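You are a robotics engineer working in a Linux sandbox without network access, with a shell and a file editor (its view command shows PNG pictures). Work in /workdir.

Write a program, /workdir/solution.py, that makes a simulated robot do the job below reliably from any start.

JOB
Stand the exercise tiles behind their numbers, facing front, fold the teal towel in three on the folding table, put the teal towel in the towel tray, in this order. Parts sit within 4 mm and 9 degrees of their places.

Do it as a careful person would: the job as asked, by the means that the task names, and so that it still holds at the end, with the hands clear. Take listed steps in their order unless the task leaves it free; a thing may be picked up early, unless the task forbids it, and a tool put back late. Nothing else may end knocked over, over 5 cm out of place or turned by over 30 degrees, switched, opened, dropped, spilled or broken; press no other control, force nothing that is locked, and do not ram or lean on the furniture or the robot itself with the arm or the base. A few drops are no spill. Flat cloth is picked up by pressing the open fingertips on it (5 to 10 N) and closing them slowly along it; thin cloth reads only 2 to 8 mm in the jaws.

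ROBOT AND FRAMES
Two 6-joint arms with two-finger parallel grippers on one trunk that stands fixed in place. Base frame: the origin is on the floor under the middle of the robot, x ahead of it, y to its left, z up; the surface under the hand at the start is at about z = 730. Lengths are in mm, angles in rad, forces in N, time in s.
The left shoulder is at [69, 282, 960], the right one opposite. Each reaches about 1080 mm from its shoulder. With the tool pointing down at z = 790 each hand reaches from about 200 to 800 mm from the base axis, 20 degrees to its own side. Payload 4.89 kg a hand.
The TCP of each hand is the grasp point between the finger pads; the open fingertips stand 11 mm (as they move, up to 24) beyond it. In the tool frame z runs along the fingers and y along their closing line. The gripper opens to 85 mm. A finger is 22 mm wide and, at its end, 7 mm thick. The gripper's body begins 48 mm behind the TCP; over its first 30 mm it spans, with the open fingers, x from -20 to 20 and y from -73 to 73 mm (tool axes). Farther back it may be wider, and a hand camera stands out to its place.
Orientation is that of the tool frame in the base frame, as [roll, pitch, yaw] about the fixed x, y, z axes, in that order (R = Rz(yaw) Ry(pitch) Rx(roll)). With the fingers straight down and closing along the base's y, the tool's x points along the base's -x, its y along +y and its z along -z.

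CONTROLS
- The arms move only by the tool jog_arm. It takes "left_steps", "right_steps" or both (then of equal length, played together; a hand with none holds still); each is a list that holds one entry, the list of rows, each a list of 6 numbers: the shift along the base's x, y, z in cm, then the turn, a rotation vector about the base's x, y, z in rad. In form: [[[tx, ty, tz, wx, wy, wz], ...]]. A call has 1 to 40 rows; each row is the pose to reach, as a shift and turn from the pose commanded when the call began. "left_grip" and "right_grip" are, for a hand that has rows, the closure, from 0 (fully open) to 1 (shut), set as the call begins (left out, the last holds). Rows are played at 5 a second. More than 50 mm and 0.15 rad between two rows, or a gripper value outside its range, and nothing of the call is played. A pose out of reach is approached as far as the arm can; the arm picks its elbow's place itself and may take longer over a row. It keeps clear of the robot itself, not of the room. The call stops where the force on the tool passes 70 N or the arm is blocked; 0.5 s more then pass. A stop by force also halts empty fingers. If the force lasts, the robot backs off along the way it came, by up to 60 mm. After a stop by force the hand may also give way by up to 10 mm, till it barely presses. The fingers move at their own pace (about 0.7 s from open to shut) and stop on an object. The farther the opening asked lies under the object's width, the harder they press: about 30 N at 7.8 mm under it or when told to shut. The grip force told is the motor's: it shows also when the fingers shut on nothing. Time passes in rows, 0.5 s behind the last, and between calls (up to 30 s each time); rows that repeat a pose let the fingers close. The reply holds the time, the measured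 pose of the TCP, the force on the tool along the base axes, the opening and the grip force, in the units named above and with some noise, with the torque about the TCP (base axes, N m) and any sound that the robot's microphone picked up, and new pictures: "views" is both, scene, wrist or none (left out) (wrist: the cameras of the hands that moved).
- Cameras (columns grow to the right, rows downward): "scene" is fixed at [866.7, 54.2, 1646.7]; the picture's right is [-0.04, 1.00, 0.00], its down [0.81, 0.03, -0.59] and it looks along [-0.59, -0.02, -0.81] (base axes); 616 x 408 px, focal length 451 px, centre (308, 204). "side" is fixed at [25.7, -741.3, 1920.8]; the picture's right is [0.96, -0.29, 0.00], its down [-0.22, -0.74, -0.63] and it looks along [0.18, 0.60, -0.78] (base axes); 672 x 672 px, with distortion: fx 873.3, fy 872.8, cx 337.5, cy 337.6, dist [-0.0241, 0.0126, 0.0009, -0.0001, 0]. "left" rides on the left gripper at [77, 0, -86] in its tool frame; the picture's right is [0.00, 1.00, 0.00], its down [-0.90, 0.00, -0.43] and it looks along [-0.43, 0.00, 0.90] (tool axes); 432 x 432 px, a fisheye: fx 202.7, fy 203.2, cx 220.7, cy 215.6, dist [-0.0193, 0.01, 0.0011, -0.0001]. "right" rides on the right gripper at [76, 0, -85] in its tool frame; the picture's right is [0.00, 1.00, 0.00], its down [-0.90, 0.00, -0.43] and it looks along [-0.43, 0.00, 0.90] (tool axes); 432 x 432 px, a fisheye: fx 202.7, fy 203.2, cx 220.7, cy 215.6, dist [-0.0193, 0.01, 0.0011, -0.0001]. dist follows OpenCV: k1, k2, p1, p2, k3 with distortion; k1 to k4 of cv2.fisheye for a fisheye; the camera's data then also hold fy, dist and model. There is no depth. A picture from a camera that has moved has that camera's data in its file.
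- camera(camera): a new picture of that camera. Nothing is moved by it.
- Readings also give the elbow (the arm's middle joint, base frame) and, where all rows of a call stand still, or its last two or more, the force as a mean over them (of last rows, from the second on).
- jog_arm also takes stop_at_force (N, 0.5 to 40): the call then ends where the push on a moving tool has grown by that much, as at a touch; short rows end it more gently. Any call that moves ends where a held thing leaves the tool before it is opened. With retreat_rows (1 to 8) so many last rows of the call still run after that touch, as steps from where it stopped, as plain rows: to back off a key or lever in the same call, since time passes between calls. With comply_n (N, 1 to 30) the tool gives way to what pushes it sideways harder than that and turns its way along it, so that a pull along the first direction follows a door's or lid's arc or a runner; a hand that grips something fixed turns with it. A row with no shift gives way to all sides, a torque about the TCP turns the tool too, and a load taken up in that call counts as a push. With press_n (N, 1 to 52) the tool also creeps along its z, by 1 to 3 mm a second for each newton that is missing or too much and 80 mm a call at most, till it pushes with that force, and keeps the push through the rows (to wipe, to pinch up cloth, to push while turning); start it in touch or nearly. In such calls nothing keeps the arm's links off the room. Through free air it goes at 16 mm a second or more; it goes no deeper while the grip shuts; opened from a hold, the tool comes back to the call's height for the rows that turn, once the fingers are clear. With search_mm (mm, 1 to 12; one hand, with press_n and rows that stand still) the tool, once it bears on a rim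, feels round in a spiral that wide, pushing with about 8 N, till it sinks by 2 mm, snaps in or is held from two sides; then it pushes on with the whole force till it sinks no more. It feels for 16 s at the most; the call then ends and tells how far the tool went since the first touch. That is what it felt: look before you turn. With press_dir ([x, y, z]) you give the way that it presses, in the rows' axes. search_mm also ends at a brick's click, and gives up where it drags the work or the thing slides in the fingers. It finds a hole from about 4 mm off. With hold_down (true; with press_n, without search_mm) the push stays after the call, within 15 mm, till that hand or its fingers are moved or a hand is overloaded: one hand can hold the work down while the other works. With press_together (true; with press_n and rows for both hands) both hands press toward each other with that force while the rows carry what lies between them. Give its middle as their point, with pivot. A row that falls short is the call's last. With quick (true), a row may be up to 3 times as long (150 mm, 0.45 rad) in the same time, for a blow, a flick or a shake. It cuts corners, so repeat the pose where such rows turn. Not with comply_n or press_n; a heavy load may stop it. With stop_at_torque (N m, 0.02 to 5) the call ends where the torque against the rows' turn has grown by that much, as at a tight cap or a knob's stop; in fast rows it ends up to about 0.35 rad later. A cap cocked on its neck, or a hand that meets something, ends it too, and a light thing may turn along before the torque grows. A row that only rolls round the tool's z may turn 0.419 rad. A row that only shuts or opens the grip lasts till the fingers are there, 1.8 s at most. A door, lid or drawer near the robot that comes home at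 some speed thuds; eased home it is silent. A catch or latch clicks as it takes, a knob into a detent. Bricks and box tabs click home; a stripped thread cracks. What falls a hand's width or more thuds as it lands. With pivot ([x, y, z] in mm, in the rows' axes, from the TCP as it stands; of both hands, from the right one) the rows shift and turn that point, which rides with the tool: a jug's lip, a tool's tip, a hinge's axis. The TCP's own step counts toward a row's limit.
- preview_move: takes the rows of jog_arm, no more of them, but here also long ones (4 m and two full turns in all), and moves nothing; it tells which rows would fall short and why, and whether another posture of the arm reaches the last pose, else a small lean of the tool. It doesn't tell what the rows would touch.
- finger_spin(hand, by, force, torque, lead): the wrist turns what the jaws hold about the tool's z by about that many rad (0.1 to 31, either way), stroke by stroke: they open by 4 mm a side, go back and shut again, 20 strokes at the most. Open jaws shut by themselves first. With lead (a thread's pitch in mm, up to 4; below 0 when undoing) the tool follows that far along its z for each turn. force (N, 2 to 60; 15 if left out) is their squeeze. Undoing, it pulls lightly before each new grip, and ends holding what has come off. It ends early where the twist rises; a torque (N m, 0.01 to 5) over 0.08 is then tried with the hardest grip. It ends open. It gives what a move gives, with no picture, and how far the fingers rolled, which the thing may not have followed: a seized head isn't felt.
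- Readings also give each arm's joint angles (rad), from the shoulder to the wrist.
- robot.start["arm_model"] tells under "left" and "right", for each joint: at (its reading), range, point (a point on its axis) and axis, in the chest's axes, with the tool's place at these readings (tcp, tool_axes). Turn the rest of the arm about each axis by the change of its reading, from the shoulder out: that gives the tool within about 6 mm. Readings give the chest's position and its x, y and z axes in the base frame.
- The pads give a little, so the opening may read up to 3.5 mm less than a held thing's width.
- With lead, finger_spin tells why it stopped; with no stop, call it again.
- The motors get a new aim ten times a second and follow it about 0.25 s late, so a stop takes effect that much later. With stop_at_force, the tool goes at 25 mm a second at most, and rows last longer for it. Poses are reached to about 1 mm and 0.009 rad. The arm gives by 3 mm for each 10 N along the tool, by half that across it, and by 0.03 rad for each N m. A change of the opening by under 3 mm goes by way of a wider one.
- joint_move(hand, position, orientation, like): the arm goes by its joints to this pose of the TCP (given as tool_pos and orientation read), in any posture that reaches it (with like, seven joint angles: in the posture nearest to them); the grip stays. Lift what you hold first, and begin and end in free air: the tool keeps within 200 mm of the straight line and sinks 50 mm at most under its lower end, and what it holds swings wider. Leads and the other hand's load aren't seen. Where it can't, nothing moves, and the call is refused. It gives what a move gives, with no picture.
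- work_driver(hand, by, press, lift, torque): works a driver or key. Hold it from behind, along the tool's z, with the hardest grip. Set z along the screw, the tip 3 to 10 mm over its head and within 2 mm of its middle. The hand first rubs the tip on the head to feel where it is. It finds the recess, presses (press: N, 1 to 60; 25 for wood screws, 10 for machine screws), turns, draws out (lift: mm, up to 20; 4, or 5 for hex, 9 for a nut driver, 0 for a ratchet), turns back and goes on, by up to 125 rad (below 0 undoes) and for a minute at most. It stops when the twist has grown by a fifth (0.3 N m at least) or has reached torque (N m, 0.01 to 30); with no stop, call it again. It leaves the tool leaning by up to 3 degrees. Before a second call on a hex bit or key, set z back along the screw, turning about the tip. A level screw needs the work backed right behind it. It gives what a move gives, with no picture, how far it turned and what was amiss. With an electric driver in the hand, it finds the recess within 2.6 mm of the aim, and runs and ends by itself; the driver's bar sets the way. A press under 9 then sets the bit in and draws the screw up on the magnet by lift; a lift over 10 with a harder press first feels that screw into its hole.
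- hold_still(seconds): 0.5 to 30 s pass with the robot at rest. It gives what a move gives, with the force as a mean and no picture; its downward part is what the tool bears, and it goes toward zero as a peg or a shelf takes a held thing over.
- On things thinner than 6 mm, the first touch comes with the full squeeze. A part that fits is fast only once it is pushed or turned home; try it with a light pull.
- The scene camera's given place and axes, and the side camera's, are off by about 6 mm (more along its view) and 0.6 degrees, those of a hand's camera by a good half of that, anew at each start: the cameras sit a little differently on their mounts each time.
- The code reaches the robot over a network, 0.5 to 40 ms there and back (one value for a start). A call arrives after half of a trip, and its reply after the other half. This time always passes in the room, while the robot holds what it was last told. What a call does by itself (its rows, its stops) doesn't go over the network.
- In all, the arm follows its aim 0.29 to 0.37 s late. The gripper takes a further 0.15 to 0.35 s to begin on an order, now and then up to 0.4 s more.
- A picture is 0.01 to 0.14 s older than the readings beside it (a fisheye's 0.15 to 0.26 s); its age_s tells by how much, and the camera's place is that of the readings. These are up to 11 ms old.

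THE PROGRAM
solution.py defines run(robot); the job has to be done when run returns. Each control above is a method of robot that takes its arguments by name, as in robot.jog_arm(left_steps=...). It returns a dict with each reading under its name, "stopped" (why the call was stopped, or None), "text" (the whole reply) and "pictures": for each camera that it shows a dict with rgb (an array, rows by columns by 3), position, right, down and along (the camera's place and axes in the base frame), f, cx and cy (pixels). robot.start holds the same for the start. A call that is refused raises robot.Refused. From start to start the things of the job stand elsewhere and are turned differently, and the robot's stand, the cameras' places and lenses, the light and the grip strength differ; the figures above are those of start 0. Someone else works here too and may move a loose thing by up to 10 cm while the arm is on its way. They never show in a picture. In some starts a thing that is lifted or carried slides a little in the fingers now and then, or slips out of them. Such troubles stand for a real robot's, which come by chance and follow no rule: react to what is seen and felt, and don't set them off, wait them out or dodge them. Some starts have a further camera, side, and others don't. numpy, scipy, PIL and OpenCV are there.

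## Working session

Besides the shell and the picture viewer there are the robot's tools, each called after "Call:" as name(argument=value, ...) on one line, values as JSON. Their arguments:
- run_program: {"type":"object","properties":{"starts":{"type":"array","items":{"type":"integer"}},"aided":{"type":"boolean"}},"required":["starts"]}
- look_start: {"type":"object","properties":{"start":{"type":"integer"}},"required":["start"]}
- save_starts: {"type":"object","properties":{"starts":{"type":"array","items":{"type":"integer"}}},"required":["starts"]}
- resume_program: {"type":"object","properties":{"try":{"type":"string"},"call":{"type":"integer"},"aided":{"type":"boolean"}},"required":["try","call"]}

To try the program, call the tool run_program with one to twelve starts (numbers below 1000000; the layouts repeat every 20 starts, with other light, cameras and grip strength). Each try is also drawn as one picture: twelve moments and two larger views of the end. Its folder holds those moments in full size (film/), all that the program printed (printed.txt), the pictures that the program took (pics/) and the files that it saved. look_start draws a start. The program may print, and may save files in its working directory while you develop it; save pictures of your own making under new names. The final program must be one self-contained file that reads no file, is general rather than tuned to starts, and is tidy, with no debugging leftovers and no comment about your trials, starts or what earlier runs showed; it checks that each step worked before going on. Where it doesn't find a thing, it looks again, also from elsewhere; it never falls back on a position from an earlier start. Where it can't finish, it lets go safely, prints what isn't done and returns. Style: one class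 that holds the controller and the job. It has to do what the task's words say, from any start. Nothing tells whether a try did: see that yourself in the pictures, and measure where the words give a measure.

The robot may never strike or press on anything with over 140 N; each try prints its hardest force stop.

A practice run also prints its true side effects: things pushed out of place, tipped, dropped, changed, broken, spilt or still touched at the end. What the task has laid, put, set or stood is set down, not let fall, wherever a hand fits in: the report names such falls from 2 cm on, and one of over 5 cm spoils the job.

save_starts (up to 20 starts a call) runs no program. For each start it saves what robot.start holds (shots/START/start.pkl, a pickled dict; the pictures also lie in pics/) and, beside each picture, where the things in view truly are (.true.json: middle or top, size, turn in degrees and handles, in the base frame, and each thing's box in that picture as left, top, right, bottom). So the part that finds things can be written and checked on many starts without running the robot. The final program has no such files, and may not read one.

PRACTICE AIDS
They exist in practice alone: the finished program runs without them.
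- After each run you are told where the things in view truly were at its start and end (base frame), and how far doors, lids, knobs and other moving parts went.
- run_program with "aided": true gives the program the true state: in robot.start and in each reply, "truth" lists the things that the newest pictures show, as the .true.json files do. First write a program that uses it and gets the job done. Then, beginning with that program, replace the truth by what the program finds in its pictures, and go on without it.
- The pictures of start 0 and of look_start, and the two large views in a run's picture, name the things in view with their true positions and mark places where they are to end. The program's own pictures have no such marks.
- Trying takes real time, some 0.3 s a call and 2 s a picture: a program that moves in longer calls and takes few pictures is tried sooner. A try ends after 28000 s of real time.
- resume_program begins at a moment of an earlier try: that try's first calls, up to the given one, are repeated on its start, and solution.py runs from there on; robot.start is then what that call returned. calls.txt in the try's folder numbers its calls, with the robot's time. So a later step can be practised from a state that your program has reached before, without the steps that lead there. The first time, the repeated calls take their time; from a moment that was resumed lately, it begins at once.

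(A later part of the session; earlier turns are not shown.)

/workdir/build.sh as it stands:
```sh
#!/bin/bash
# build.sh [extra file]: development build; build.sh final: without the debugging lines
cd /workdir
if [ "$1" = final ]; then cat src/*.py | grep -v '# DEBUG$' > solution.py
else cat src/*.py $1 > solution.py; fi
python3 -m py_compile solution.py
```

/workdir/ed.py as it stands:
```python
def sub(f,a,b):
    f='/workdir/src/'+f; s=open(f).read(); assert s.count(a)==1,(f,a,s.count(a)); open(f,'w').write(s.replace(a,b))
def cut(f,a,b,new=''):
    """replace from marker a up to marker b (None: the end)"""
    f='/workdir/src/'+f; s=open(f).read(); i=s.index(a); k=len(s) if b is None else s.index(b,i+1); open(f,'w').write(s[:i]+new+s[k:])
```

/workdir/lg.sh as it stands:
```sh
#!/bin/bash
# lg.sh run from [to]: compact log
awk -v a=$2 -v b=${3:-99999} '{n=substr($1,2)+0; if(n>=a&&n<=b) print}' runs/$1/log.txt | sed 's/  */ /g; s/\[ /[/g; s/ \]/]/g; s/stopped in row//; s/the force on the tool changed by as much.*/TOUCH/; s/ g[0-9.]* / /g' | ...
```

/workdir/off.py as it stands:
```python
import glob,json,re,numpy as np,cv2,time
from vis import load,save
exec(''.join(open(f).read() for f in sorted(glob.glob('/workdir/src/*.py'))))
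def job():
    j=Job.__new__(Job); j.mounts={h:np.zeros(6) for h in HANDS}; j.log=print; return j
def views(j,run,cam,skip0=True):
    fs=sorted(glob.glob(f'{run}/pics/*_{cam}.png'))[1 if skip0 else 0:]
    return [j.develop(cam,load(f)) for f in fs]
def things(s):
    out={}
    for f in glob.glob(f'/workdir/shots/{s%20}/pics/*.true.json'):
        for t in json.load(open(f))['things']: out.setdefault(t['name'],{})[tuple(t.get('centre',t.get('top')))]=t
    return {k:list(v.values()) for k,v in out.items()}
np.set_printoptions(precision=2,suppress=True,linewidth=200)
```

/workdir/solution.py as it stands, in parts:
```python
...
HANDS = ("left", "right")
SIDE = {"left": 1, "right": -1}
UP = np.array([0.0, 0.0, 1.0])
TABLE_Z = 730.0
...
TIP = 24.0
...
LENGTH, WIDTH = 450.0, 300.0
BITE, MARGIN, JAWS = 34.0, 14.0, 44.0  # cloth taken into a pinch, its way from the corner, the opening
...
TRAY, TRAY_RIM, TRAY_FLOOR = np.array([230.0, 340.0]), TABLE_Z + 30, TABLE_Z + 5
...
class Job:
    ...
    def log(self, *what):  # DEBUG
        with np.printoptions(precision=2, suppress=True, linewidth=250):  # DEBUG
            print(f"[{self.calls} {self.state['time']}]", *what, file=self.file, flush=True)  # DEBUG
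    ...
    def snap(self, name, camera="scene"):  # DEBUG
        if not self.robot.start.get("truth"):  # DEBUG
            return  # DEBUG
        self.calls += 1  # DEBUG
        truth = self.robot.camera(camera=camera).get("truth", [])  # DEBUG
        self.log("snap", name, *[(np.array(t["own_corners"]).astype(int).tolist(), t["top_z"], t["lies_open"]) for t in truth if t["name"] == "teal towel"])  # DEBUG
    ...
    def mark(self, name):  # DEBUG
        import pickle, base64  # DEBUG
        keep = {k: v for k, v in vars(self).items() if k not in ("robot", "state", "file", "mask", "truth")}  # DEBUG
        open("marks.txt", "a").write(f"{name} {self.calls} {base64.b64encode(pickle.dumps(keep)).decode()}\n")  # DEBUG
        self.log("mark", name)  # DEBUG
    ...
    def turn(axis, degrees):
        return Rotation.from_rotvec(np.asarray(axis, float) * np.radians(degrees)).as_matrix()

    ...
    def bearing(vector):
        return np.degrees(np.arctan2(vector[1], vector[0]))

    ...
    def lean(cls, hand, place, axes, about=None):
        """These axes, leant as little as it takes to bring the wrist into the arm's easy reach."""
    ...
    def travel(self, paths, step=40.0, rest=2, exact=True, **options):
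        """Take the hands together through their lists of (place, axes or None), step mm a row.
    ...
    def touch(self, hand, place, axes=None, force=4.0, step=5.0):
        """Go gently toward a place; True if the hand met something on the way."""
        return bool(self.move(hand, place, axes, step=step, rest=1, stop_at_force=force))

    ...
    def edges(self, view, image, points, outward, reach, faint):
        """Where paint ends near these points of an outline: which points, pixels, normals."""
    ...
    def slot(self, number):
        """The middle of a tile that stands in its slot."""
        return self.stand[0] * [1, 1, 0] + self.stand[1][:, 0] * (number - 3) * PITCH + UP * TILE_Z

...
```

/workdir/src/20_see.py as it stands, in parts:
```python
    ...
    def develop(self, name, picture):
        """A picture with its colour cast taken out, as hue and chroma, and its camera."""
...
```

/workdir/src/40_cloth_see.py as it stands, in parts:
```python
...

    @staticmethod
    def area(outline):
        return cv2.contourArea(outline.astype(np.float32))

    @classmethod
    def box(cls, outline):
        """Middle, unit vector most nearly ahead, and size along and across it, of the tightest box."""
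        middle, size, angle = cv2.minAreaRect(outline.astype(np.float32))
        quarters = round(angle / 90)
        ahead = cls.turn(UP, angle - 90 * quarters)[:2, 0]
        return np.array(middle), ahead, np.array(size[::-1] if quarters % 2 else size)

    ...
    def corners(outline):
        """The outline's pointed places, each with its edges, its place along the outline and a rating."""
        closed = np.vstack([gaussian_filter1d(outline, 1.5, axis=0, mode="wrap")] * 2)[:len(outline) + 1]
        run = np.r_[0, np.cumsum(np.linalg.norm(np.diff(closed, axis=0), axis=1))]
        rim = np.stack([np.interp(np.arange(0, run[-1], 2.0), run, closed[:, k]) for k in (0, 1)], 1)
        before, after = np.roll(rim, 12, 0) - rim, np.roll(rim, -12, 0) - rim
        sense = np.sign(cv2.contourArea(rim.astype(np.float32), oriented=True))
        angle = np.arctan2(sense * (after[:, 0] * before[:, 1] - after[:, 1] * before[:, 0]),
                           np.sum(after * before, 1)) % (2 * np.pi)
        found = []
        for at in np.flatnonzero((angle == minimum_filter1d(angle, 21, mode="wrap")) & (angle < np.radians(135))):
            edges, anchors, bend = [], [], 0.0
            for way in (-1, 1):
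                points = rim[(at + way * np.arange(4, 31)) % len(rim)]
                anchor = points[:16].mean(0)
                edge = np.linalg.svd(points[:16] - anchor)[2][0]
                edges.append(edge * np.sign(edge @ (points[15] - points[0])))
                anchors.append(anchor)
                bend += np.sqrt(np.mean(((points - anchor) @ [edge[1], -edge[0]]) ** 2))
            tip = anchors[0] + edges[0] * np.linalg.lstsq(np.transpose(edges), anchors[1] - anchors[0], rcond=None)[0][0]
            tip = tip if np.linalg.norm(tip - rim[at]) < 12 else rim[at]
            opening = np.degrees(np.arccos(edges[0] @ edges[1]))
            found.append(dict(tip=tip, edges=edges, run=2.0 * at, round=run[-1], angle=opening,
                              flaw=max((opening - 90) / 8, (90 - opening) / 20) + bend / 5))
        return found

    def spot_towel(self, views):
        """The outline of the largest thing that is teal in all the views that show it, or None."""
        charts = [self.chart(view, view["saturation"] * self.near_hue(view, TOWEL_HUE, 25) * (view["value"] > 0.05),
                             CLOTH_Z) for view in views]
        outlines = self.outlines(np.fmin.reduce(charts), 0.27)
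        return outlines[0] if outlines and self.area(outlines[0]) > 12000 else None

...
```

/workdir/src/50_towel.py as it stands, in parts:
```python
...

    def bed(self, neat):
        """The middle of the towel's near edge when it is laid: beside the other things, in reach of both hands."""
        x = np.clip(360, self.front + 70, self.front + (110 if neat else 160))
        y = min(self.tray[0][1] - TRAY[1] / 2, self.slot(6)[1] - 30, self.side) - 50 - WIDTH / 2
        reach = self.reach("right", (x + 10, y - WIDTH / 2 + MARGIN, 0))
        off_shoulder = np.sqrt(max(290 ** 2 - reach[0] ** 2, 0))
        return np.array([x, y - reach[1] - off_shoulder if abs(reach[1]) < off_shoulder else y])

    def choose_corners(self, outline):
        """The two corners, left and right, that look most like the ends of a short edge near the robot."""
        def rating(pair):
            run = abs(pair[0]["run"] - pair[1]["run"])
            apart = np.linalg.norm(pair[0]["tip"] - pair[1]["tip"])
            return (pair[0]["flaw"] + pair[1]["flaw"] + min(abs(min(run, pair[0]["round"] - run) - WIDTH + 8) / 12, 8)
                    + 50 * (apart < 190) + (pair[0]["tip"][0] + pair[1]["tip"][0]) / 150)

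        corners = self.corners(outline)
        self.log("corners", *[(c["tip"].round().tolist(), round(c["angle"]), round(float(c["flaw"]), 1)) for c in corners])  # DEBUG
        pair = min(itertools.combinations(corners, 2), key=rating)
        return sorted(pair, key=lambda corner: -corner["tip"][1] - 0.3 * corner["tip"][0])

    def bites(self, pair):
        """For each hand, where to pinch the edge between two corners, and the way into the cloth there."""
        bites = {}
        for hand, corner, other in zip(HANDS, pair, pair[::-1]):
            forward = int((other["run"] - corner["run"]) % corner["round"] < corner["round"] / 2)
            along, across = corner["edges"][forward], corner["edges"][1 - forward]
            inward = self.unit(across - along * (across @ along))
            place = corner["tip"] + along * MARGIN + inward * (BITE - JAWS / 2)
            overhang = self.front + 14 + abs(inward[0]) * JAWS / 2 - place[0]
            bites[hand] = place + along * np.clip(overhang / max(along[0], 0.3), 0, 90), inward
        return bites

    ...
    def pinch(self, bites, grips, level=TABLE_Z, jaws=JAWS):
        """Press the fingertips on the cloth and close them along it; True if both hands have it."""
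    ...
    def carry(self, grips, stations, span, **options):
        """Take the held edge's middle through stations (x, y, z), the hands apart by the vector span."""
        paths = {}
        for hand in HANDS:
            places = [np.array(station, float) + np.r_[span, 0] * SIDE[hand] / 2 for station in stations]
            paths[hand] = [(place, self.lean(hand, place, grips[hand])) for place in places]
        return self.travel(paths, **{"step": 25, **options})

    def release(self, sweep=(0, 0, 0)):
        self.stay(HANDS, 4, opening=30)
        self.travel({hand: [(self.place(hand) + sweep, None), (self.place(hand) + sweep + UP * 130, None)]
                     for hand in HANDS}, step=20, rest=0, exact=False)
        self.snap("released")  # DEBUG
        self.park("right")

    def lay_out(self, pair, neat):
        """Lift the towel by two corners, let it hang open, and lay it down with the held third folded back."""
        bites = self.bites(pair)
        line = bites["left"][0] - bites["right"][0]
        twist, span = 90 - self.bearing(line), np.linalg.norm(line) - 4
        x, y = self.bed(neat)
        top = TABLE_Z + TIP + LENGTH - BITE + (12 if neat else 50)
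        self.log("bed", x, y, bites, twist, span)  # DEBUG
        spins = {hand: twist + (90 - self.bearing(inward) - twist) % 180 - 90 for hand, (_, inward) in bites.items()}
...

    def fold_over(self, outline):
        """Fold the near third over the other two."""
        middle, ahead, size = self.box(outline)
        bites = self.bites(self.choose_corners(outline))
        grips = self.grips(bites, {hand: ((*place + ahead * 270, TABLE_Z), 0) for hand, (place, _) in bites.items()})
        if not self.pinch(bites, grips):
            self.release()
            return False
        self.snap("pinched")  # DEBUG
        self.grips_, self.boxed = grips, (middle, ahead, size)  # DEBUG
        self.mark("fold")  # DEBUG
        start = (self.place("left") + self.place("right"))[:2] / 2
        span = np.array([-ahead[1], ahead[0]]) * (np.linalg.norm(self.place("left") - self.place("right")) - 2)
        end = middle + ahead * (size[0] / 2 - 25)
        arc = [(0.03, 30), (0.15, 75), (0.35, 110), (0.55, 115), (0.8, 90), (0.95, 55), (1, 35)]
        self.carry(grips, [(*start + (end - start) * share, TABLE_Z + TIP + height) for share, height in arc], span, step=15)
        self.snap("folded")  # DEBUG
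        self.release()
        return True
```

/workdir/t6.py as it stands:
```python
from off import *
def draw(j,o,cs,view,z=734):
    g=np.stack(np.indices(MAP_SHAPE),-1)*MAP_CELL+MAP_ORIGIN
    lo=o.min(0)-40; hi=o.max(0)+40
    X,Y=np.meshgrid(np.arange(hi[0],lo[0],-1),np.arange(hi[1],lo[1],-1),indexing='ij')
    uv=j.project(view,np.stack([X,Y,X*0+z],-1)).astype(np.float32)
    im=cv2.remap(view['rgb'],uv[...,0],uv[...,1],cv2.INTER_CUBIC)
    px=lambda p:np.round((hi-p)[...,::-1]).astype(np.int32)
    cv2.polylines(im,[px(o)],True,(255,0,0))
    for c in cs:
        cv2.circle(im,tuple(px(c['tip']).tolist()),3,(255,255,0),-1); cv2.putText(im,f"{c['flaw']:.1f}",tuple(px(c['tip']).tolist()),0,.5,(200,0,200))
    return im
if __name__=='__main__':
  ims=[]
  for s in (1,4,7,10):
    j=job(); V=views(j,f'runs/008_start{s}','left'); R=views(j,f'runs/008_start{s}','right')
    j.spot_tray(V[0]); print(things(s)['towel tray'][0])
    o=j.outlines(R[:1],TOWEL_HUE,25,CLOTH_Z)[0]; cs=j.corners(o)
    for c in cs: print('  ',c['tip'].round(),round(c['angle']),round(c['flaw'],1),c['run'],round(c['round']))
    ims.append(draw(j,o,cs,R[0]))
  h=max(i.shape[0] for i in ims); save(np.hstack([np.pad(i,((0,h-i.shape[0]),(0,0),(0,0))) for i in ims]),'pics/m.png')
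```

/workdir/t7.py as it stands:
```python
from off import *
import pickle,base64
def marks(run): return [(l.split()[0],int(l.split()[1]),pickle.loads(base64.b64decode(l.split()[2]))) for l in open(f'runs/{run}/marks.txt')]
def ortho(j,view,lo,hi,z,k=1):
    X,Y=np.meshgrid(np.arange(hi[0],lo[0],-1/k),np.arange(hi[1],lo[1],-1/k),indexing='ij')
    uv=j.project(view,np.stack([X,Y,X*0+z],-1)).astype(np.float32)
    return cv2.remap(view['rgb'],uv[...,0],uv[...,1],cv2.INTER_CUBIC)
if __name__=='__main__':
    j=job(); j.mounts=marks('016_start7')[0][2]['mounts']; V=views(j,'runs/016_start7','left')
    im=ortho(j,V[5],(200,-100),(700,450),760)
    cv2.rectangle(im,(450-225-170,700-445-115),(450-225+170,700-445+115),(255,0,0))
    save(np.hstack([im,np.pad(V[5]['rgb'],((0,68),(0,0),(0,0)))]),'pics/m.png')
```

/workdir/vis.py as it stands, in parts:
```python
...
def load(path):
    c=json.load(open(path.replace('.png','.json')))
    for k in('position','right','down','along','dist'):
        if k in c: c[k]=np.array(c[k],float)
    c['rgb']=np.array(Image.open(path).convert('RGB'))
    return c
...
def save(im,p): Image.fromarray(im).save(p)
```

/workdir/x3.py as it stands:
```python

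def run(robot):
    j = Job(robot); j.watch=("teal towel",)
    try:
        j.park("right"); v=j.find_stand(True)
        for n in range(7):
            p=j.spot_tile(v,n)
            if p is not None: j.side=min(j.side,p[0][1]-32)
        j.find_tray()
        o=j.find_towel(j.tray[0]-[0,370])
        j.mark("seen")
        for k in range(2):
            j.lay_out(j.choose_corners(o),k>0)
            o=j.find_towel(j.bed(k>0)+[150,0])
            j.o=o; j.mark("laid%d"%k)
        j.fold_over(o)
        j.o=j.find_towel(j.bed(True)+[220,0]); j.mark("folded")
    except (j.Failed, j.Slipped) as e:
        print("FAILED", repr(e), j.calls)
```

Call:
run_program(starts=[0], aided=true)

```text
start 0: the program ran to its end; ended at 74 s after 33 calls; force stops 0; side effects: gym towel is still touched; picture: runs/019_start0/film.png
truly, at the start (base frame, mm): exercise stand middle [517.0, 91.0, 743.0], turned -92.0 degrees; exercise tile middle [605.0, 93.0, 777.0], turned -92.0 degrees; exercise tile middle [601.0, -13.0, 777.0], turned -92.0 degrees; exercise tile middle [612.0, 305.0, 777.0], turned -92.0 degrees; exercise tile middle [603.0, 40.0, 777.0], turned -92.0 degrees; exercise tile middle [610.0, 252.0, 777.0], turned -92.0 degrees; exercise tile middle [607.0, 146.0, 777.0], turned -92.0 degrees; exercise tile middle [609.0, 199.0, 777.0], turned -92.0 degrees; teal towel middle [351.0, -201.0, 750.0], its own corners [[349.0, -227.0, 733.0], [418.0, -303.0, 737.0], [436.0, -81.0, 743.0], [172.0, -141.0, 733.0]], 33% lying open; folding table top [585.0, -345.0, 730.0], turned -90.0 degrees; towel tray top [345.0, 175.0, 735.0], turned -90.0 degrees; thumb nut middle [637.0, 455.0, 737.0], turned -90.0 degrees; press cap middle [688.0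, 455.0, 738.0], turned -90.0 degrees; thumb nut middle [583.0, 455.0, 737.0], turned -90.0 degrees; press cap middle [736.0, 455.0, 738.0], turned -90.0 degrees; tile holder middle [603.0, 146.0, 743.0], turned -92.0 degrees
truly, at the end (base frame, mm): exercise stand middle [517.0, 91.0, 743.0], turned -92.0 degrees; exercise tile middle [605.0, 93.0, 777.0], turned -92.0 degrees; exercise tile middle [601.0, -13.0, 777.0], turned -92.0 degrees; exercise tile middle [612.0, 305.0, 777.0], turned -92.0 degrees; exercise tile middle [603.0, 40.0, 777.0], turned -92.0 degrees; exercise tile middle [610.0, 252.0, 777.0], turned -92.0 degrees; exercise tile middle [607.0, 146.0, 777.0], turned -92.0 degrees; exercise tile middle [609.0, 199.0, 777.0], turned -92.0 degrees; teal towel middle [537.0, -307.0, 748.0], its own corners [[623.0, -425.0, 733.0], [512.0, -528.0, 734.0], [543.0, -226.0, 733.0], [539.0, -22.0, 759.0]], 35% lying open; folding table top [585.0, -345.0, 730.0], turned -90.0 degrees; towel tray top [345.0, 175.0, 735.0], turned -90.0 degrees; stopwatch middle [601.0, -730.0, 739.0], turned -82.0 degrees; tile holder middle [603.0, 146.0, 743.0], turned -92.0 degrees; purple shorts middle [786.0, -418.0, 768.0], its own corners (two of the hem, then the upper outer ends) [[742.0, -403.0, 736.0], [738.0, -534.0, 736.0], [842.0, -543.0, 741.0], [883.0, -398.0, 737.0]], the middle of its top edge [799.0, -496.0, 736.0], 18% lying open; towel tray middle [345.0, 175.0, 745.0], turned -90.0 degrees; tape measure middle [628.0, -810.0, 739.0], turned -96.0 degrees
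FAILED Failed('the left hand does not reach [513. -75. 770.]') 33
```

```bash
cd /workdir; ./lg.sh 019_start0 12 200 250 | grep -v "jog\|look"; cat runs/019_start0/printed.txt
```

```text
[13 22.9] tray? [344. 174.] [1. 0.] [228. 336.] 0.9109495355260209
[13 22.9] tray (array([344., 174.]), array([1., 0.])) front 193.0
[17 27.8] towel [317. -190.] [1. 0.] [278. 228.] 43102 0.68
[17 27.8] mark seen
[17 27.8] corners ([400.0, -312.0], 92, 2.3) ([456.0, -268.0], 112, 3.5) ([443.0, -80.0], 65, 2.0) ([173.0, -143.0], 93, 0.9)
[17 27.8] bed 353.0 -298.88377779562836 {'left': (array([223.13, -179.75]), array([0.73, 0.68])), 'right': (array([398.52, -294.1]), array([0.69, 0.72]))} -56.89451373840669 205.37161990965245
[24 42.1] snap pinched ([[348, -230, 733], [415, -310, 739], [435, -79, 742], [171, -155, 726]], 804.0, 0.33)
[29 64.1] span (0, np.float64(446.79999999999995))
[30 64.1] snap hanging ([[324, -428, 1052], [315, -533, 1185], [317, -225, 983], [315, -23, 1188]], 1225.0, 0.17)
[32 70.2] snap laid ([[637, -429, 733], [636, -534, 866], [544, -225, 733], [634, -21, 865]], 907.0, 0.21)
FAILED Failed('the left hand does not reach [513. -75. 770.]') 33
```

```bash
cd /workdir && python3 - <<'EOF'
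from ed import *
sub('40_cloth_see.py','''        found = []
        for at in np.flatnonzero(''','''        course = np.unwrap(np.arctan2(*(np.roll(rim, -3, 0) - np.roll(rim, 3, 0)).T))
        winding = np.cumsum(np.abs(np.diff(gaussian_filter1d(course, 2, mode="nearest"), prepend=course[0])))
        found = []
        for at in np.flatnonzero(''')
sub('40_cloth_see.py','run=2.0 * at, round=run[-1],','run=2.0 * at, round=run[-1], winding=winding, at=at, rim=rim,')
EOF
cat > t8.py <<'EOF'
from t7 import *
from t6 import draw
ims=[]
for run,k in (('016_start0',6),('016_start2',6),('016_start7',6),('019_start0',6)):
    j=job(); j.mounts=marks(run)[0][2]['mounts']; V=views(j,f'runs/{run}','left')
    o=j.spot_towel(V[k:k+2]); cs=j.corners(o); ims.append(draw(j,o,cs,V[k+1]))
    for a,b in itertools.combinations(cs,2):
        n=len(a['rim']); i,m=a['at'],b['at']
        if (m-i)%n>n/2: i,m=m,i
        pts=a['rim'][(i+np.arange((m-i)%n))%n]
        if not 100<len(pts)<180: continue
        out=[]
        for eps in (2,3,5): out.append(len(cv2.approxPolyDP(pts.astype(np.float32),eps,False))-2)
        c=np.unwrap(np.arctan2(*np.diff(gaussian_filter1d(pts[6:-6],2,axis=0,mode='nearest'),axis=0).T))
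        print(run,a['tip'].round(),b['tip'].round(),round(a['flaw'],1),round(b['flaw'],1),2*len(pts),out,np.abs(np.diff(c[::3])).sum().round(2))
h=max(i.shape[0] for i in ims); save(np.hstack([np.pad(i,((0,h-i.shape[0]),(0,0),(0,0))) for i in ims]),'pics/m.png')
EOF
python3 t8.py | cut -c1-250
```

```text
016_start0 [ 403. -306.] [440. -80.] 5.7 2.1 270 [10, 7, 5] 7.28
016_start0 [ 403. -306.] [ 173. -145.] 5.7 0.6 290 [6, 6, 2] 3.51
016_start0 [ 454. -269.] [440. -80.] 3.1 2.1 208 [6, 6, 5] 5.21
016_start0 [ 454. -269.] [ 173. -145.] 3.1 0.6 352 [9, 9, 3] 5.2
016_start0 [440. -80.] [ 173. -145.] 2.1 0.6 288 [5, 3, 1] 2.46
016_start2 [ 506. -367.] [ 493. -179.] 2.6 2.3 206 [6, 6, 4] 5.23
016_start2 [ 506. -367.] [ 224. -243.] 2.6 1.3 354 [12, 6, 3] 6.19
016_start2 [ 493. -179.] [ 224. -243.] 2.3 1.3 286 [5, 4, 2] 2.18
016_start7 [ 507. -256.] [545. -32.] 5.6 2.1 274 [11, 7, 5] 7.68
016_start7 [ 507. -256.] [270. -94.] 5.6 0.5 294 [7, 6, 2] 3.66
016_start7 [ 559. -219.] [545. -32.] 2.4 2.1 210 [8, 6, 4] 5.69
016_start7 [ 559. -219.] [270. -94.] 2.4 0.5 358 [10, 9, 3] 5.16
016_start7 [545. -32.] [270. -94.] 2.1 0.5 288 [6, 3, 2] 2.08
019_start0 [ 400. -312.] [443. -80.] 2.3 2.0 278 [10, 9, 6] 7.56
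019_start0 [ 400. -312.] [ 173. -143.] 2.3 0.9 292 [8, 6, 3] 5.2
019_start0 [ 456. -268.] [443. -80.] 3.5 2.0 206 [7, 6, 4] 5.12
019_start0 [443. -80.] [ 173. -143.] 2.0 0.9 286 [8, 4, 2] 2.24
```

View /workdir/pics/m.png

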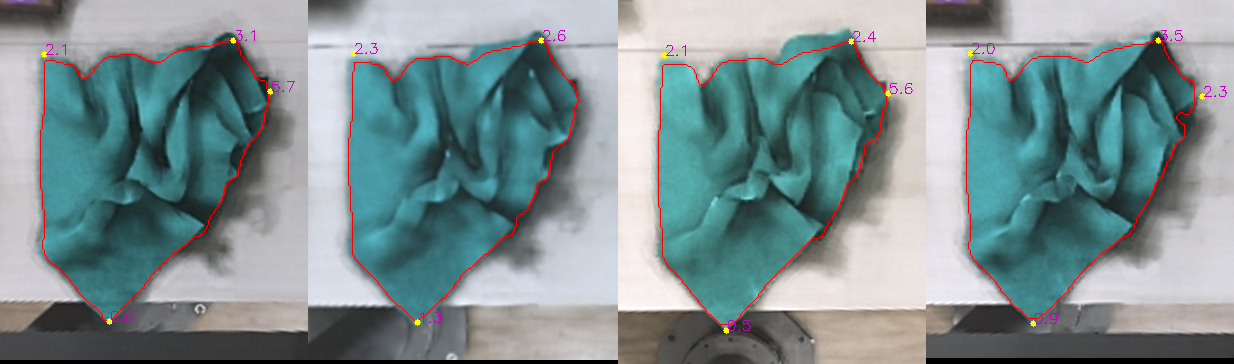

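```bash
cd /workdir && python3 - <<'EOF'
from ed import *
cut('40_cloth_see.py','        course = np.unwrap(','        found = []')
cut('40_cloth_see.py','            tip = tip if np','        return found','''            tip = rim[at] + (tip - rim[at]) * min(4.5 / (np.linalg.norm(tip - rim[at]) + 1e-9), 1)
            opening = np.degrees(np.arccos(np.clip(edges[0] @ edges[1], -1, 1)))
            found.append(dict(tip=tip, edges=edges, rim=rim, at=at,
                              flaw=max((opening - 90) / 8, (90 - opening) / 20) + bend / 5))
''')
sub('40_cloth_see.py','''    def spot_towel(''','''    @staticmethod
    def hem(corner, other):
        """The outline from one corner to another by the shorter way: its sense, its length and how much it winds."""
        rim = corner["rim"]
        steps = (other["at"] - corner["at"] + len(rim) // 2) % len(rim) - len(rim) // 2
        points = rim[(corner["at"] + np.sign(steps) * np.arange(6, max(abs(steps) - 6, 12))) % len(rim)]
        course = np.unwrap(np.arctan2(*np.diff(gaussian_filter1d(points, 2, axis=0, mode="nearest"), axis=0).T))
        return int(steps > 0), 2.0 * abs(steps), np.abs(np.diff(course[::3])).sum()

    def spot_towel(''')
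cut('50_towel.py','    def choose_corners(','            along, across = corner','''    def choose_corners(self, outline, near):
        """The two corners, left and right, that look most like the ends of a short edge near a place."""
        def rating(pair):
            _, length, winding = self.hem(*pair)
            tips = np.array([corner["tip"] for corner in pair])
            return (pair[0]["flaw"] + pair[1]["flaw"] + min(abs(length - WIDTH + 8) / 12, 8) + winding
                    + 50 * (np.linalg.norm(tips[0] - tips[1]) < 190)
                    + (0 if near is None else np.linalg.norm(tips.mean(0) - near) / 40))

        corners = self.corners(outline)
        self.log("corners", *[(c["tip"].round().tolist(), round(float(c["flaw"]), 1)) for c in corners])  # DEBUG
        pair = min(itertools.combinations(corners, 2), key=rating)
        self.log("rating", rating(pair), self.hem(*pair))  # DEBUG
        return sorted(pair, key=lambda corner: -corner["tip"][1] - 0.3 * corner["tip"][0])

    def bites(self, pair):
        """For each hand, where to pinch the edge between two corners, and the way into the cloth there."""
        bites = {}
        for hand, corner, other in zip(HANDS, pair, pair[::-1]):
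            forward = self.hem(corner, other)[0]
''')
cut('50_towel.py','    def lay_out(','    def fold_over(','''    def hang(self, pair, spot):
        """Lift the towel by two corners and draw them taut, the left one to a spot.

        Returns the hands' upright axes and how far apart they are, or None if a hand got no hold.
        """
        bites = self.bites(pair)
        line = bites["left"][0] - bites["right"][0]
        twist, span = 90 - self.bearing(line), np.linalg.norm(line) - 4
        self.log("hang", spot, bites, twist, span)  # DEBUG
        goals = {"left": spot, "right": spot - [0, span, 0]}
        spins = {hand: twist + (90 - self.bearing(inward) - twist) % 180 - 90 for hand, (_, inward) in bites.items()}
        grips = self.grips(bites, {hand: (goals[hand], spins[hand]) for hand in HANDS})
        if not self.pinch(bites, grips):
            return None
        self.snap("pinched")  # DEBUG
        self.travel({hand: [(self.place(hand) + UP * 90, None)] for hand in HANDS}, step=20, rest=0)
        start, end = (self.place("left") + self.place("right")) / 2, (goals["left"] + goals["right"]) / 2
        paths = {hand: [] for hand in HANDS}
        for share, hand in itertools.product((1 / 3, 2 / 3, 1), HANDS):
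            place = start + (end - start) * share + self.turn(UP, twist * (share - 1))[:, 1] * SIDE[hand] * span / 2
            paths[hand].append((place, self.lean(hand, place, self.turn(UP, spins[hand] * share) @ grips[hand])))
        self.travel(paths, step=25)
        self.touch("right", spot - [0, LENGTH + 20, 0], force=3, step=3)
        grips = {hand: self.turn(UP, spins[hand]) @ grips[hand] for hand in HANDS}
        return grips, self.place("left")[1] - self.place("right")[1] - 4

    def lay_out(self, pair, neat):
        """Lift the towel by two corners and lay it down open; if by a short edge, with that third folded back."""
        x, y = self.bed(neat)
        left, top = y + WIDTH / 2 - MARGIN, TIP + LENGTH - BITE + (12 if neat else 50)
        hung = self.hang(pair, np.array([x - 35, left, TABLE_Z + top]))
        if hung is None:
            self.release()
            return False
        grips, span = hung
        self.log("span", span)  # DEBUG
        self.snap("hanging")  # DEBUG
        if span < WIDTH + 20:
            end = 196 if neat else 160
            path = [(-35, top)] * 6 + [(-35, 440), (110, 310), (285, 170), (end + 55, 130), (end + 15, 80), (end, 40)]
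        else:
            path = [(280, 380), (280, 290), (150, 170), (40, 70), (10, 40)]
        self.carry(grips, [(x + ahead, left - span / 2, TABLE_Z + up) for ahead, up in path], (0, span), step=18)
        self.release()
        return span < WIDTH + 20

''')
sub('50_towel.py','self.choose_corners(outline))','self.choose_corners(outline, middle - ahead * size[0] / 2))')
EOF
sed -i 's/j.choose_corners(o),k>0/j.choose_corners(o,j.bed(False) if k else None),k>0/' x3.py
./build.sh x3.py; python3 -m pyflakes solution.py 2>/dev/null
```

```text
(no output)
```

Call:
run_program(starts=[0], aided=true)

```text
start 0: the program ran to its end; ended at 131 s after 61 calls; force stops 0; side effects: none; picture: runs/020_start0/film.png
truly, at the start (base frame, mm): exercise stand middle [517.0, 91.0, 743.0], turned -92.0 degrees; exercise tile middle [605.0, 93.0, 777.0], turned -92.0 degrees; exercise tile middle [601.0, -13.0, 777.0], turned -92.0 degrees; exercise tile middle [612.0, 305.0, 777.0], turned -92.0 degrees; exercise tile middle [603.0, 40.0, 777.0], turned -92.0 degrees; exercise tile middle [610.0, 252.0, 777.0], turned -92.0 degrees; exercise tile middle [607.0, 146.0, 777.0], turned -92.0 degrees; exercise tile middle [609.0, 199.0, 777.0], turned -92.0 degrees; teal towel middle [351.0, -201.0, 750.0], its own corners [[349.0, -227.0, 733.0], [418.0, -303.0, 737.0], [436.0, -81.0, 743.0], [172.0, -141.0, 733.0]], 33% lying open; folding table top [585.0, -345.0, 730.0], turned -90.0 degrees; towel tray top [345.0, 175.0, 735.0], turned -90.0 degrees; thumb nut middle [637.0, 455.0, 737.0], turned -90.0 degrees; press cap middle [688.0, 455.0, 738.0], turned -90.0 degrees; thumb nut middle [583.0, 455.0, 737.0], turned -90.0 degrees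; press cap middle [736.0, 455.0, 738.0], turned -90.0 degrees; tile holder middle [603.0, 146.0, 743.0], turned -92.0 degrees
truly, at the end (base frame, mm): exercise stand middle [517.0, 91.0, 743.0], turned -92.0 degrees; exercise tile middle [605.0, 93.0, 777.0], turned -92.0 degrees; exercise tile middle [601.0, -13.0, 777.0], turned -92.0 degrees; exercise tile middle [612.0, 305.0, 777.0], turned -92.0 degrees; exercise tile middle [603.0, 40.0, 777.0], turned -92.0 degrees; exercise tile middle [610.0, 252.0, 777.0], turned -92.0 degrees; exercise tile middle [607.0, 146.0, 777.0], turned -92.0 degrees; exercise tile middle [609.0, 199.0, 777.0], turned -92.0 degrees; teal towel middle [430.0, -426.0, 735.0], its own corners [[465.0, -571.0, 739.0], [461.0, -278.0, 741.0], [281.0, -277.0, 733.0], [271.0, -574.0, 733.0]], 70% lying open; folding table top [585.0, -345.0, 730.0], turned -90.0 degrees; towel tray top [345.0, 175.0, 735.0], turned -90.0 degrees; folded grey shorts middle [371.0, -860.0, 754.0], turned -89.0 degrees; folded grey shorts middle [363.0, -863.0, 738.0], turned -91.0 degrees; stopwatch middle [601.0, -730.0, 739.0], turned -82.0 degrees
FAILED Failed('the left hand does not reach [ 268. -291.  824.]') 61
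```

```bash
cd /workdir; ./lg.sh 020_start0 14 200 250 | grep -v "jog\|look"; cat runs/020_start0/printed.txt
```

```text
[17 27.8] towel [316.14 -192.7] [1. 0.06] [269.95 234.48] 43052 0.68
[17 27.8] mark seen
[17 27.8] corners ([357.0, -291.0], 12.0) ([399.0, -308.0], 2.5) ([456.0, -271.0], 2.9) ([439.0, -81.0], 1.8) ([174.0, -144.0], 1.2)
[17 27.8] rating 5.5044292931532395 (1, np.float64(286.0), np.float64(1.9652301629078357))
[17 27.8] hang [318. -162.92 1220.] {'left': (array([424.7 , -92.97]), array([-0., -1.])), 'right': (array([223.31, -107.28]), array([0.74, -0.67]))} 85.93584933767235 197.89941053637807
[24 45.4] snap pinched ([[349, -227, 733], [418, -303, 737], [433, -90, 733], [170, -130, 728]], 804.0, 0.33)
[27 54.3] span 211.0
[28 54.3] snap hanging ([[315, -425, 763], [346, -143, 773], [316, -157, 1194], [293, -428, 1176]], 1210.0, 0.07)
[33 69.2] snap released ([[327, -437, 734], [346, -142, 737], [478, -159, 739], [473, -425, 739]], 754.0, 0.65)
[38 79.0] towel [482.56 -301.66] [1. -0.05] [297.33 304.23] 85992 0.951
[38 79.0] mark laid0
[38 79.0] corners ([328.0, -437.0], 0.3) ([624.0, -460.0], 0.7) ([636.0, -156.0], 0.4) ([348.0, -144.0], 0.4)
[38 79.0] rating 3.1221921927161467 (0, np.float64(294.0), np.float64(1.7878682260644936))
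[38 79.0] hang [268. -289.74 1182.] {'left': (array([357.88, -159.04]), array([0.99, -0.12])), 'right': (array([341.63, -424.19]), array([0.99, -0.12]))} 3.5081636313414464 261.6434800833177
[45 95.3] snap pinched ([[342, -437, 734], [360, -145, 736], [462, -159, 739], [456, -424, 739]], 754.0, 0.62)
[48 103.4] span 273.9
[49 103.4] snap hanging ([[267, -576, 1155], [268, -279, 1164], [272, -277, 736], [277, -573, 741]], 1179.0, 0.05)
[54 117.4] snap released ([[465, -571, 739], [461, -278, 741], [281, -277, 733], [271, -574, 733]], 752.0, 0.7)
[59 127.2] towel [415. -430.] [1. 0.] [322. 304.] 93700 0.957
[59 127.2] mark laid1
[59 127.2] corners ([257.0, -584.0], 0.7) ([576.0, -583.0], 0.7) ([573.0, -279.0], 0.5) ([256.0, -277.0], 0.7)
[59 127.2] rating 3.741742487656259 (0, np.float64(302.0), np.float64(1.377253433242399))
FAILED Failed('the left hand does not reach [ 268. -291.  824.]') 61
```

```bash
cd /workdir; ./lg.sh 020_start0 54 62 260; ls runs/020_start0/pics | grep png | tr '\n' ' '
```

```text
[54 117.4] snap released ([[465, -571, 739], [461, -278, 741], [281, -277, 733], [271, -574, 733]], 752.0, 0.7)
[55 121.0] jog r [450.1 -561. 1059.1] F[-0.1 -0.6 -0.1] w30.2 
[56 125.5] jog l [561.2 -331.9 1013.] F[-0.07 -0.18 0.06] w30.3 
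[57 125.5] look left teal towel [[465.0, -571.0, 739.0], [461.0, -278.0, 741.0], [281.0, -277.0, 733.0], [271.0, -574.0, 733.0]] ;
[58 127.2] jog l [499.9 -330.2 1014.3] F[-0.64 0.14 0.08] w30.3 
[59 127.2] look left teal towel [[465.0, -571.0, 739.0], [461.0, -278.0, 741.0], [281.0, -277.0, 733.0], [271.0, -574.0, 733.0]] ;
[59 127.2] towel [415. -430.] [1. 0.] [322. 304.] 93700 0.957
[59 127.2] mark laid1
[59 127.2] corners ([257.0, -584.0], 0.7) ([576.0, -583.0], 0.7) ([573.0, -279.0], 0.5) ([256.0, -277.0], 0.7)
[59 127.2] rating 3.741742487656259 (0, np.float64(302.0), np.float64(1.377253433242399))
[60 130.3] jog l [316.9 -297.2 959.9] F[-0.2 1.2 1.5] w44.4 r [296.1 -568.5 964.3] F[-0.8 0.6 -0.4] w44.0 left hand out of reach, approached as far as the arm can: row 11 (row 11: the arm would meet the other arm; short by 14.0 mm and 0.087 rad)
[61 131.2] jog l [317.1 -296.9 959.7] F[-0.8 0.7 0.1] w44.4 r [293. -568.6 942.4] F[0.3 -0.5 0.6] w44.0 left hand out of reach, approached as far as the arm can: row 1 (row 1: the arm would meet the other arm; short by 37.0 mm and 0.087 rad) right hand out of 
000_left.png 000_right.png 000_scene.png 000_side.png 003_left.png 006_left.png 008_left.png 011_left.png 013_left.png 016_left.png 018_left.png 020_left.png 030_scene.png 035_scene.png 042_scene.png 046_left.png 048_left.png 058_scene.png 063_scene.png 069_scene.png 073_left.png 075_left.png 
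```

View /workdir/runs/020_start0/film.png

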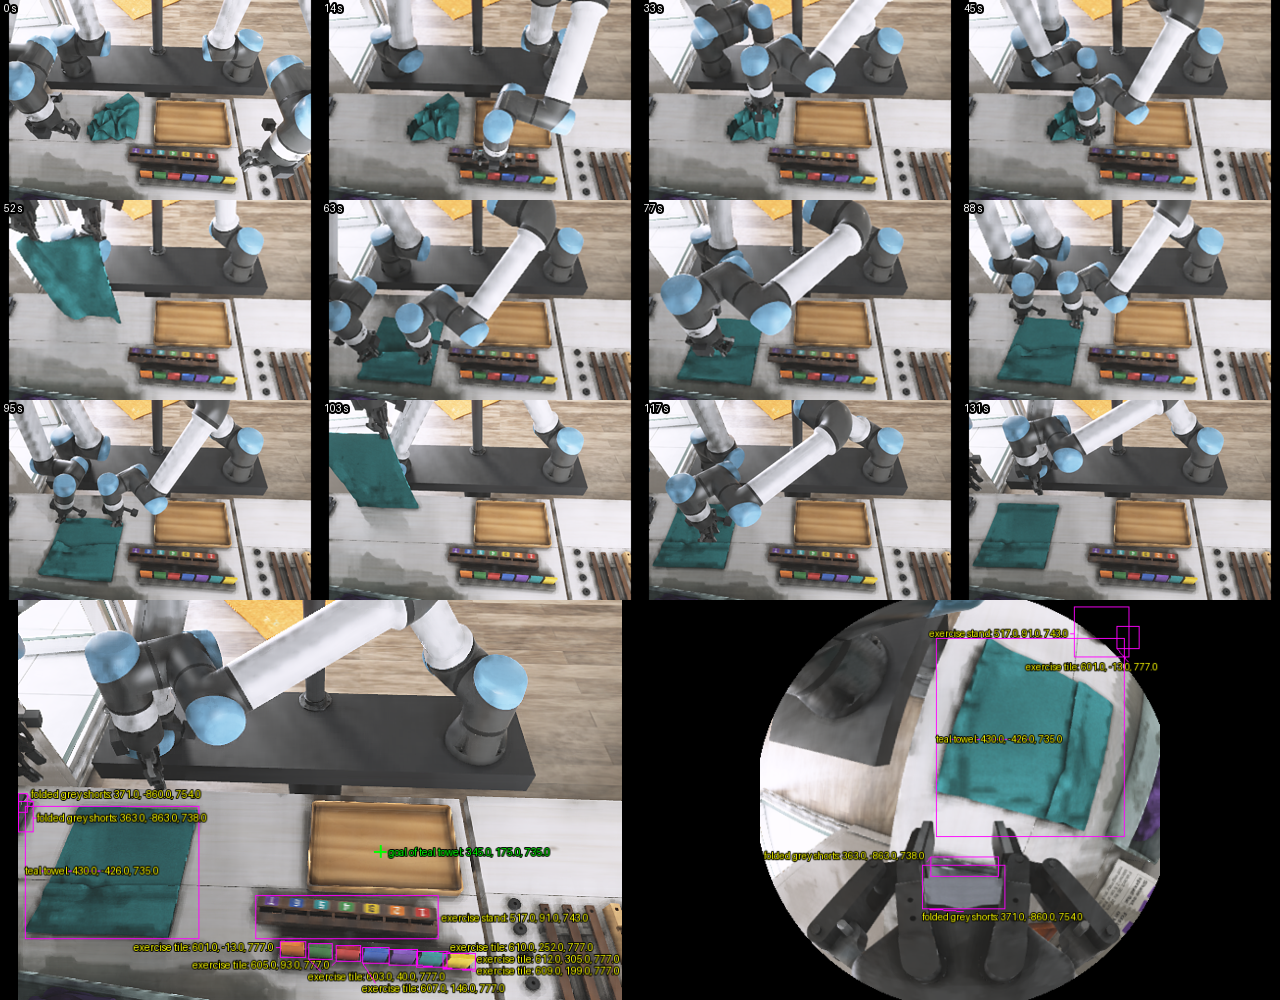

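```bash
cd /workdir && cat > t9.py <<'EOF'
from t7 import *
import sys
run=sys.argv[1]; j=job(); j.mounts=marks(run)[0][2]['mounts']
ims=[]
for pair in sys.argv[2:]:
    V=[j.develop('left',load(f'runs/{run}/pics/{int(n):03d}_left.png')) for n in pair.split(',')]
    o=j.spot_towel(V); lo=o.min(0)-50; hi=o.max(0)+50; print(j.box(o))
    for v in V:
        im=ortho(j,v,lo,hi,734); cv2.polylines(im,[np.round((hi-o)[:,::-1]).astype(np.int32)],True,(255,0,0)); ims.append(im)
h=max(i.shape[0] for i in ims); save(np.hstack([np.pad(i,((0,h-i.shape[0]),(0,0),(0,0))) for i in ims]),'pics/m.png')
EOF
python3 t9.py 020_start0 73,75; cat runs/020_start0/pics/073_left.json runs/020_start0/pics/075_left.json | tr -d ' \n' | cut -c1-900
```

```text
(array([ 415., -430.]), array([1., 0.]), array([322., 304.]))
{"position":[470.9,-312.0,1081.4],"right":[0.0235,0.9648,-0.262],"down":[0.8155,0.1332,0.5633],"along":[0.5783,-0.2269,-0.7837],"f":202.7,"cx":220.7,"cy":215.6,"fy":203.2,"dist":[-0.0193,0.01,0.0011,-0.0001],"model":"fisheye","age_s":0.205}{"position":[416.8,-319.9,1092.8],"right":[0.0043,0.9907,-0.1362],"down":[0.8667,0.0643,0.4947],"along":[0.4988,-0.1203,-0.8583],"f":202.7,"cx":220.7,"cy":215.6,"fy":203.2,"dist":[-0.0193,0.01,0.0011,-0.0001],"model":"fisheye","age_s":0.224}
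```

View /workdir/pics/m.png

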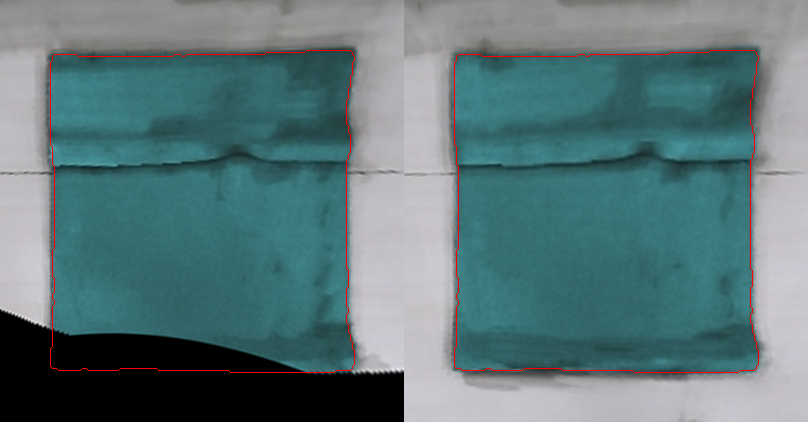

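```bash
cd /workdir && python3 - <<'EOF'
from ed import *
cut('50_towel.py','    def bed(','    def choose_corners(','''    def bed(self):
        """The middle of the towel's near edge when it is laid: beside the other things, in reach of both hands."""
        side = min(self.tray[0][1] - TRAY[1] / 2, self.slot(6)[1] - 30, self.side)
        return np.array([max(self.front + 70, 345), side - 45 - WIDTH / 2])

''')
cut('50_towel.py','        x, y = self.bed(neat)','        if hung is None','''        x, y = self.bed() + [0 if neat else 15, 0]
        left, top = y + WIDTH / 2 - MARGIN, TIP + LENGTH - BITE + (30 if neat else 55)
        hung = self.hang(pair, np.array([x - 75, left, TABLE_Z + top]))
''')
cut('50_towel.py','            end = 196','        else:\n            path','''            end = 201 if neat else 165
            self.carry(grips, [(x + ahead, left - span / 2, TABLE_Z + up) for ahead, up in [(-75, top)] * 6 + [(265, 270)]], (0, span), step=18)  # DEBUG
            self.snap("dragged")  # DEBUG
            path = [(300, 170), (end + 55, 130), (end + 15, 80), (end, 40)]
''')
cut('50_towel.py','        self.snap("pinched")  # DEBUG\n        self.grips_','        start = (self','''        self.grips_, self.boxed = grips, (middle, ahead, size)  # DEBUG
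        self.mark("fold")  # DEBUG
''')
EOF
sed -i 's/j.bed(False)/j.bed()/; s/j.bed(k>0)/j.bed()/; s/j.bed(True)/j.bed()/' x3.py
./build.sh x3.py; python3 -m pyflakes solution.py 2>/dev/null; cat x3.py
```

```text
def run(robot):
    j = Job(robot); j.watch=("teal towel",)
    try:
        j.park("right"); v=j.find_stand(True)
        for n in range(7):
            p=j.spot_tile(v,n)
            if p is not None: j.side=min(j.side,p[0][1]-32)
        j.find_tray()
        o=j.find_towel(j.tray[0]-[0,370])
        j.mark("seen")
        for k in range(2):
            j.lay_out(j.choose_corners(o,j.bed() if k else None),k>0)
            o=j.find_towel(j.bed()+[150,0])
            j.o=o; j.mark("laid%d"%k)
        j.fold_over(o)
        j.o=j.find_towel(j.bed()+[220,0]); j.mark("folded")
    except (j.Failed, j.Slipped) as e:
        print("FAILED", repr(e), j.calls)
```

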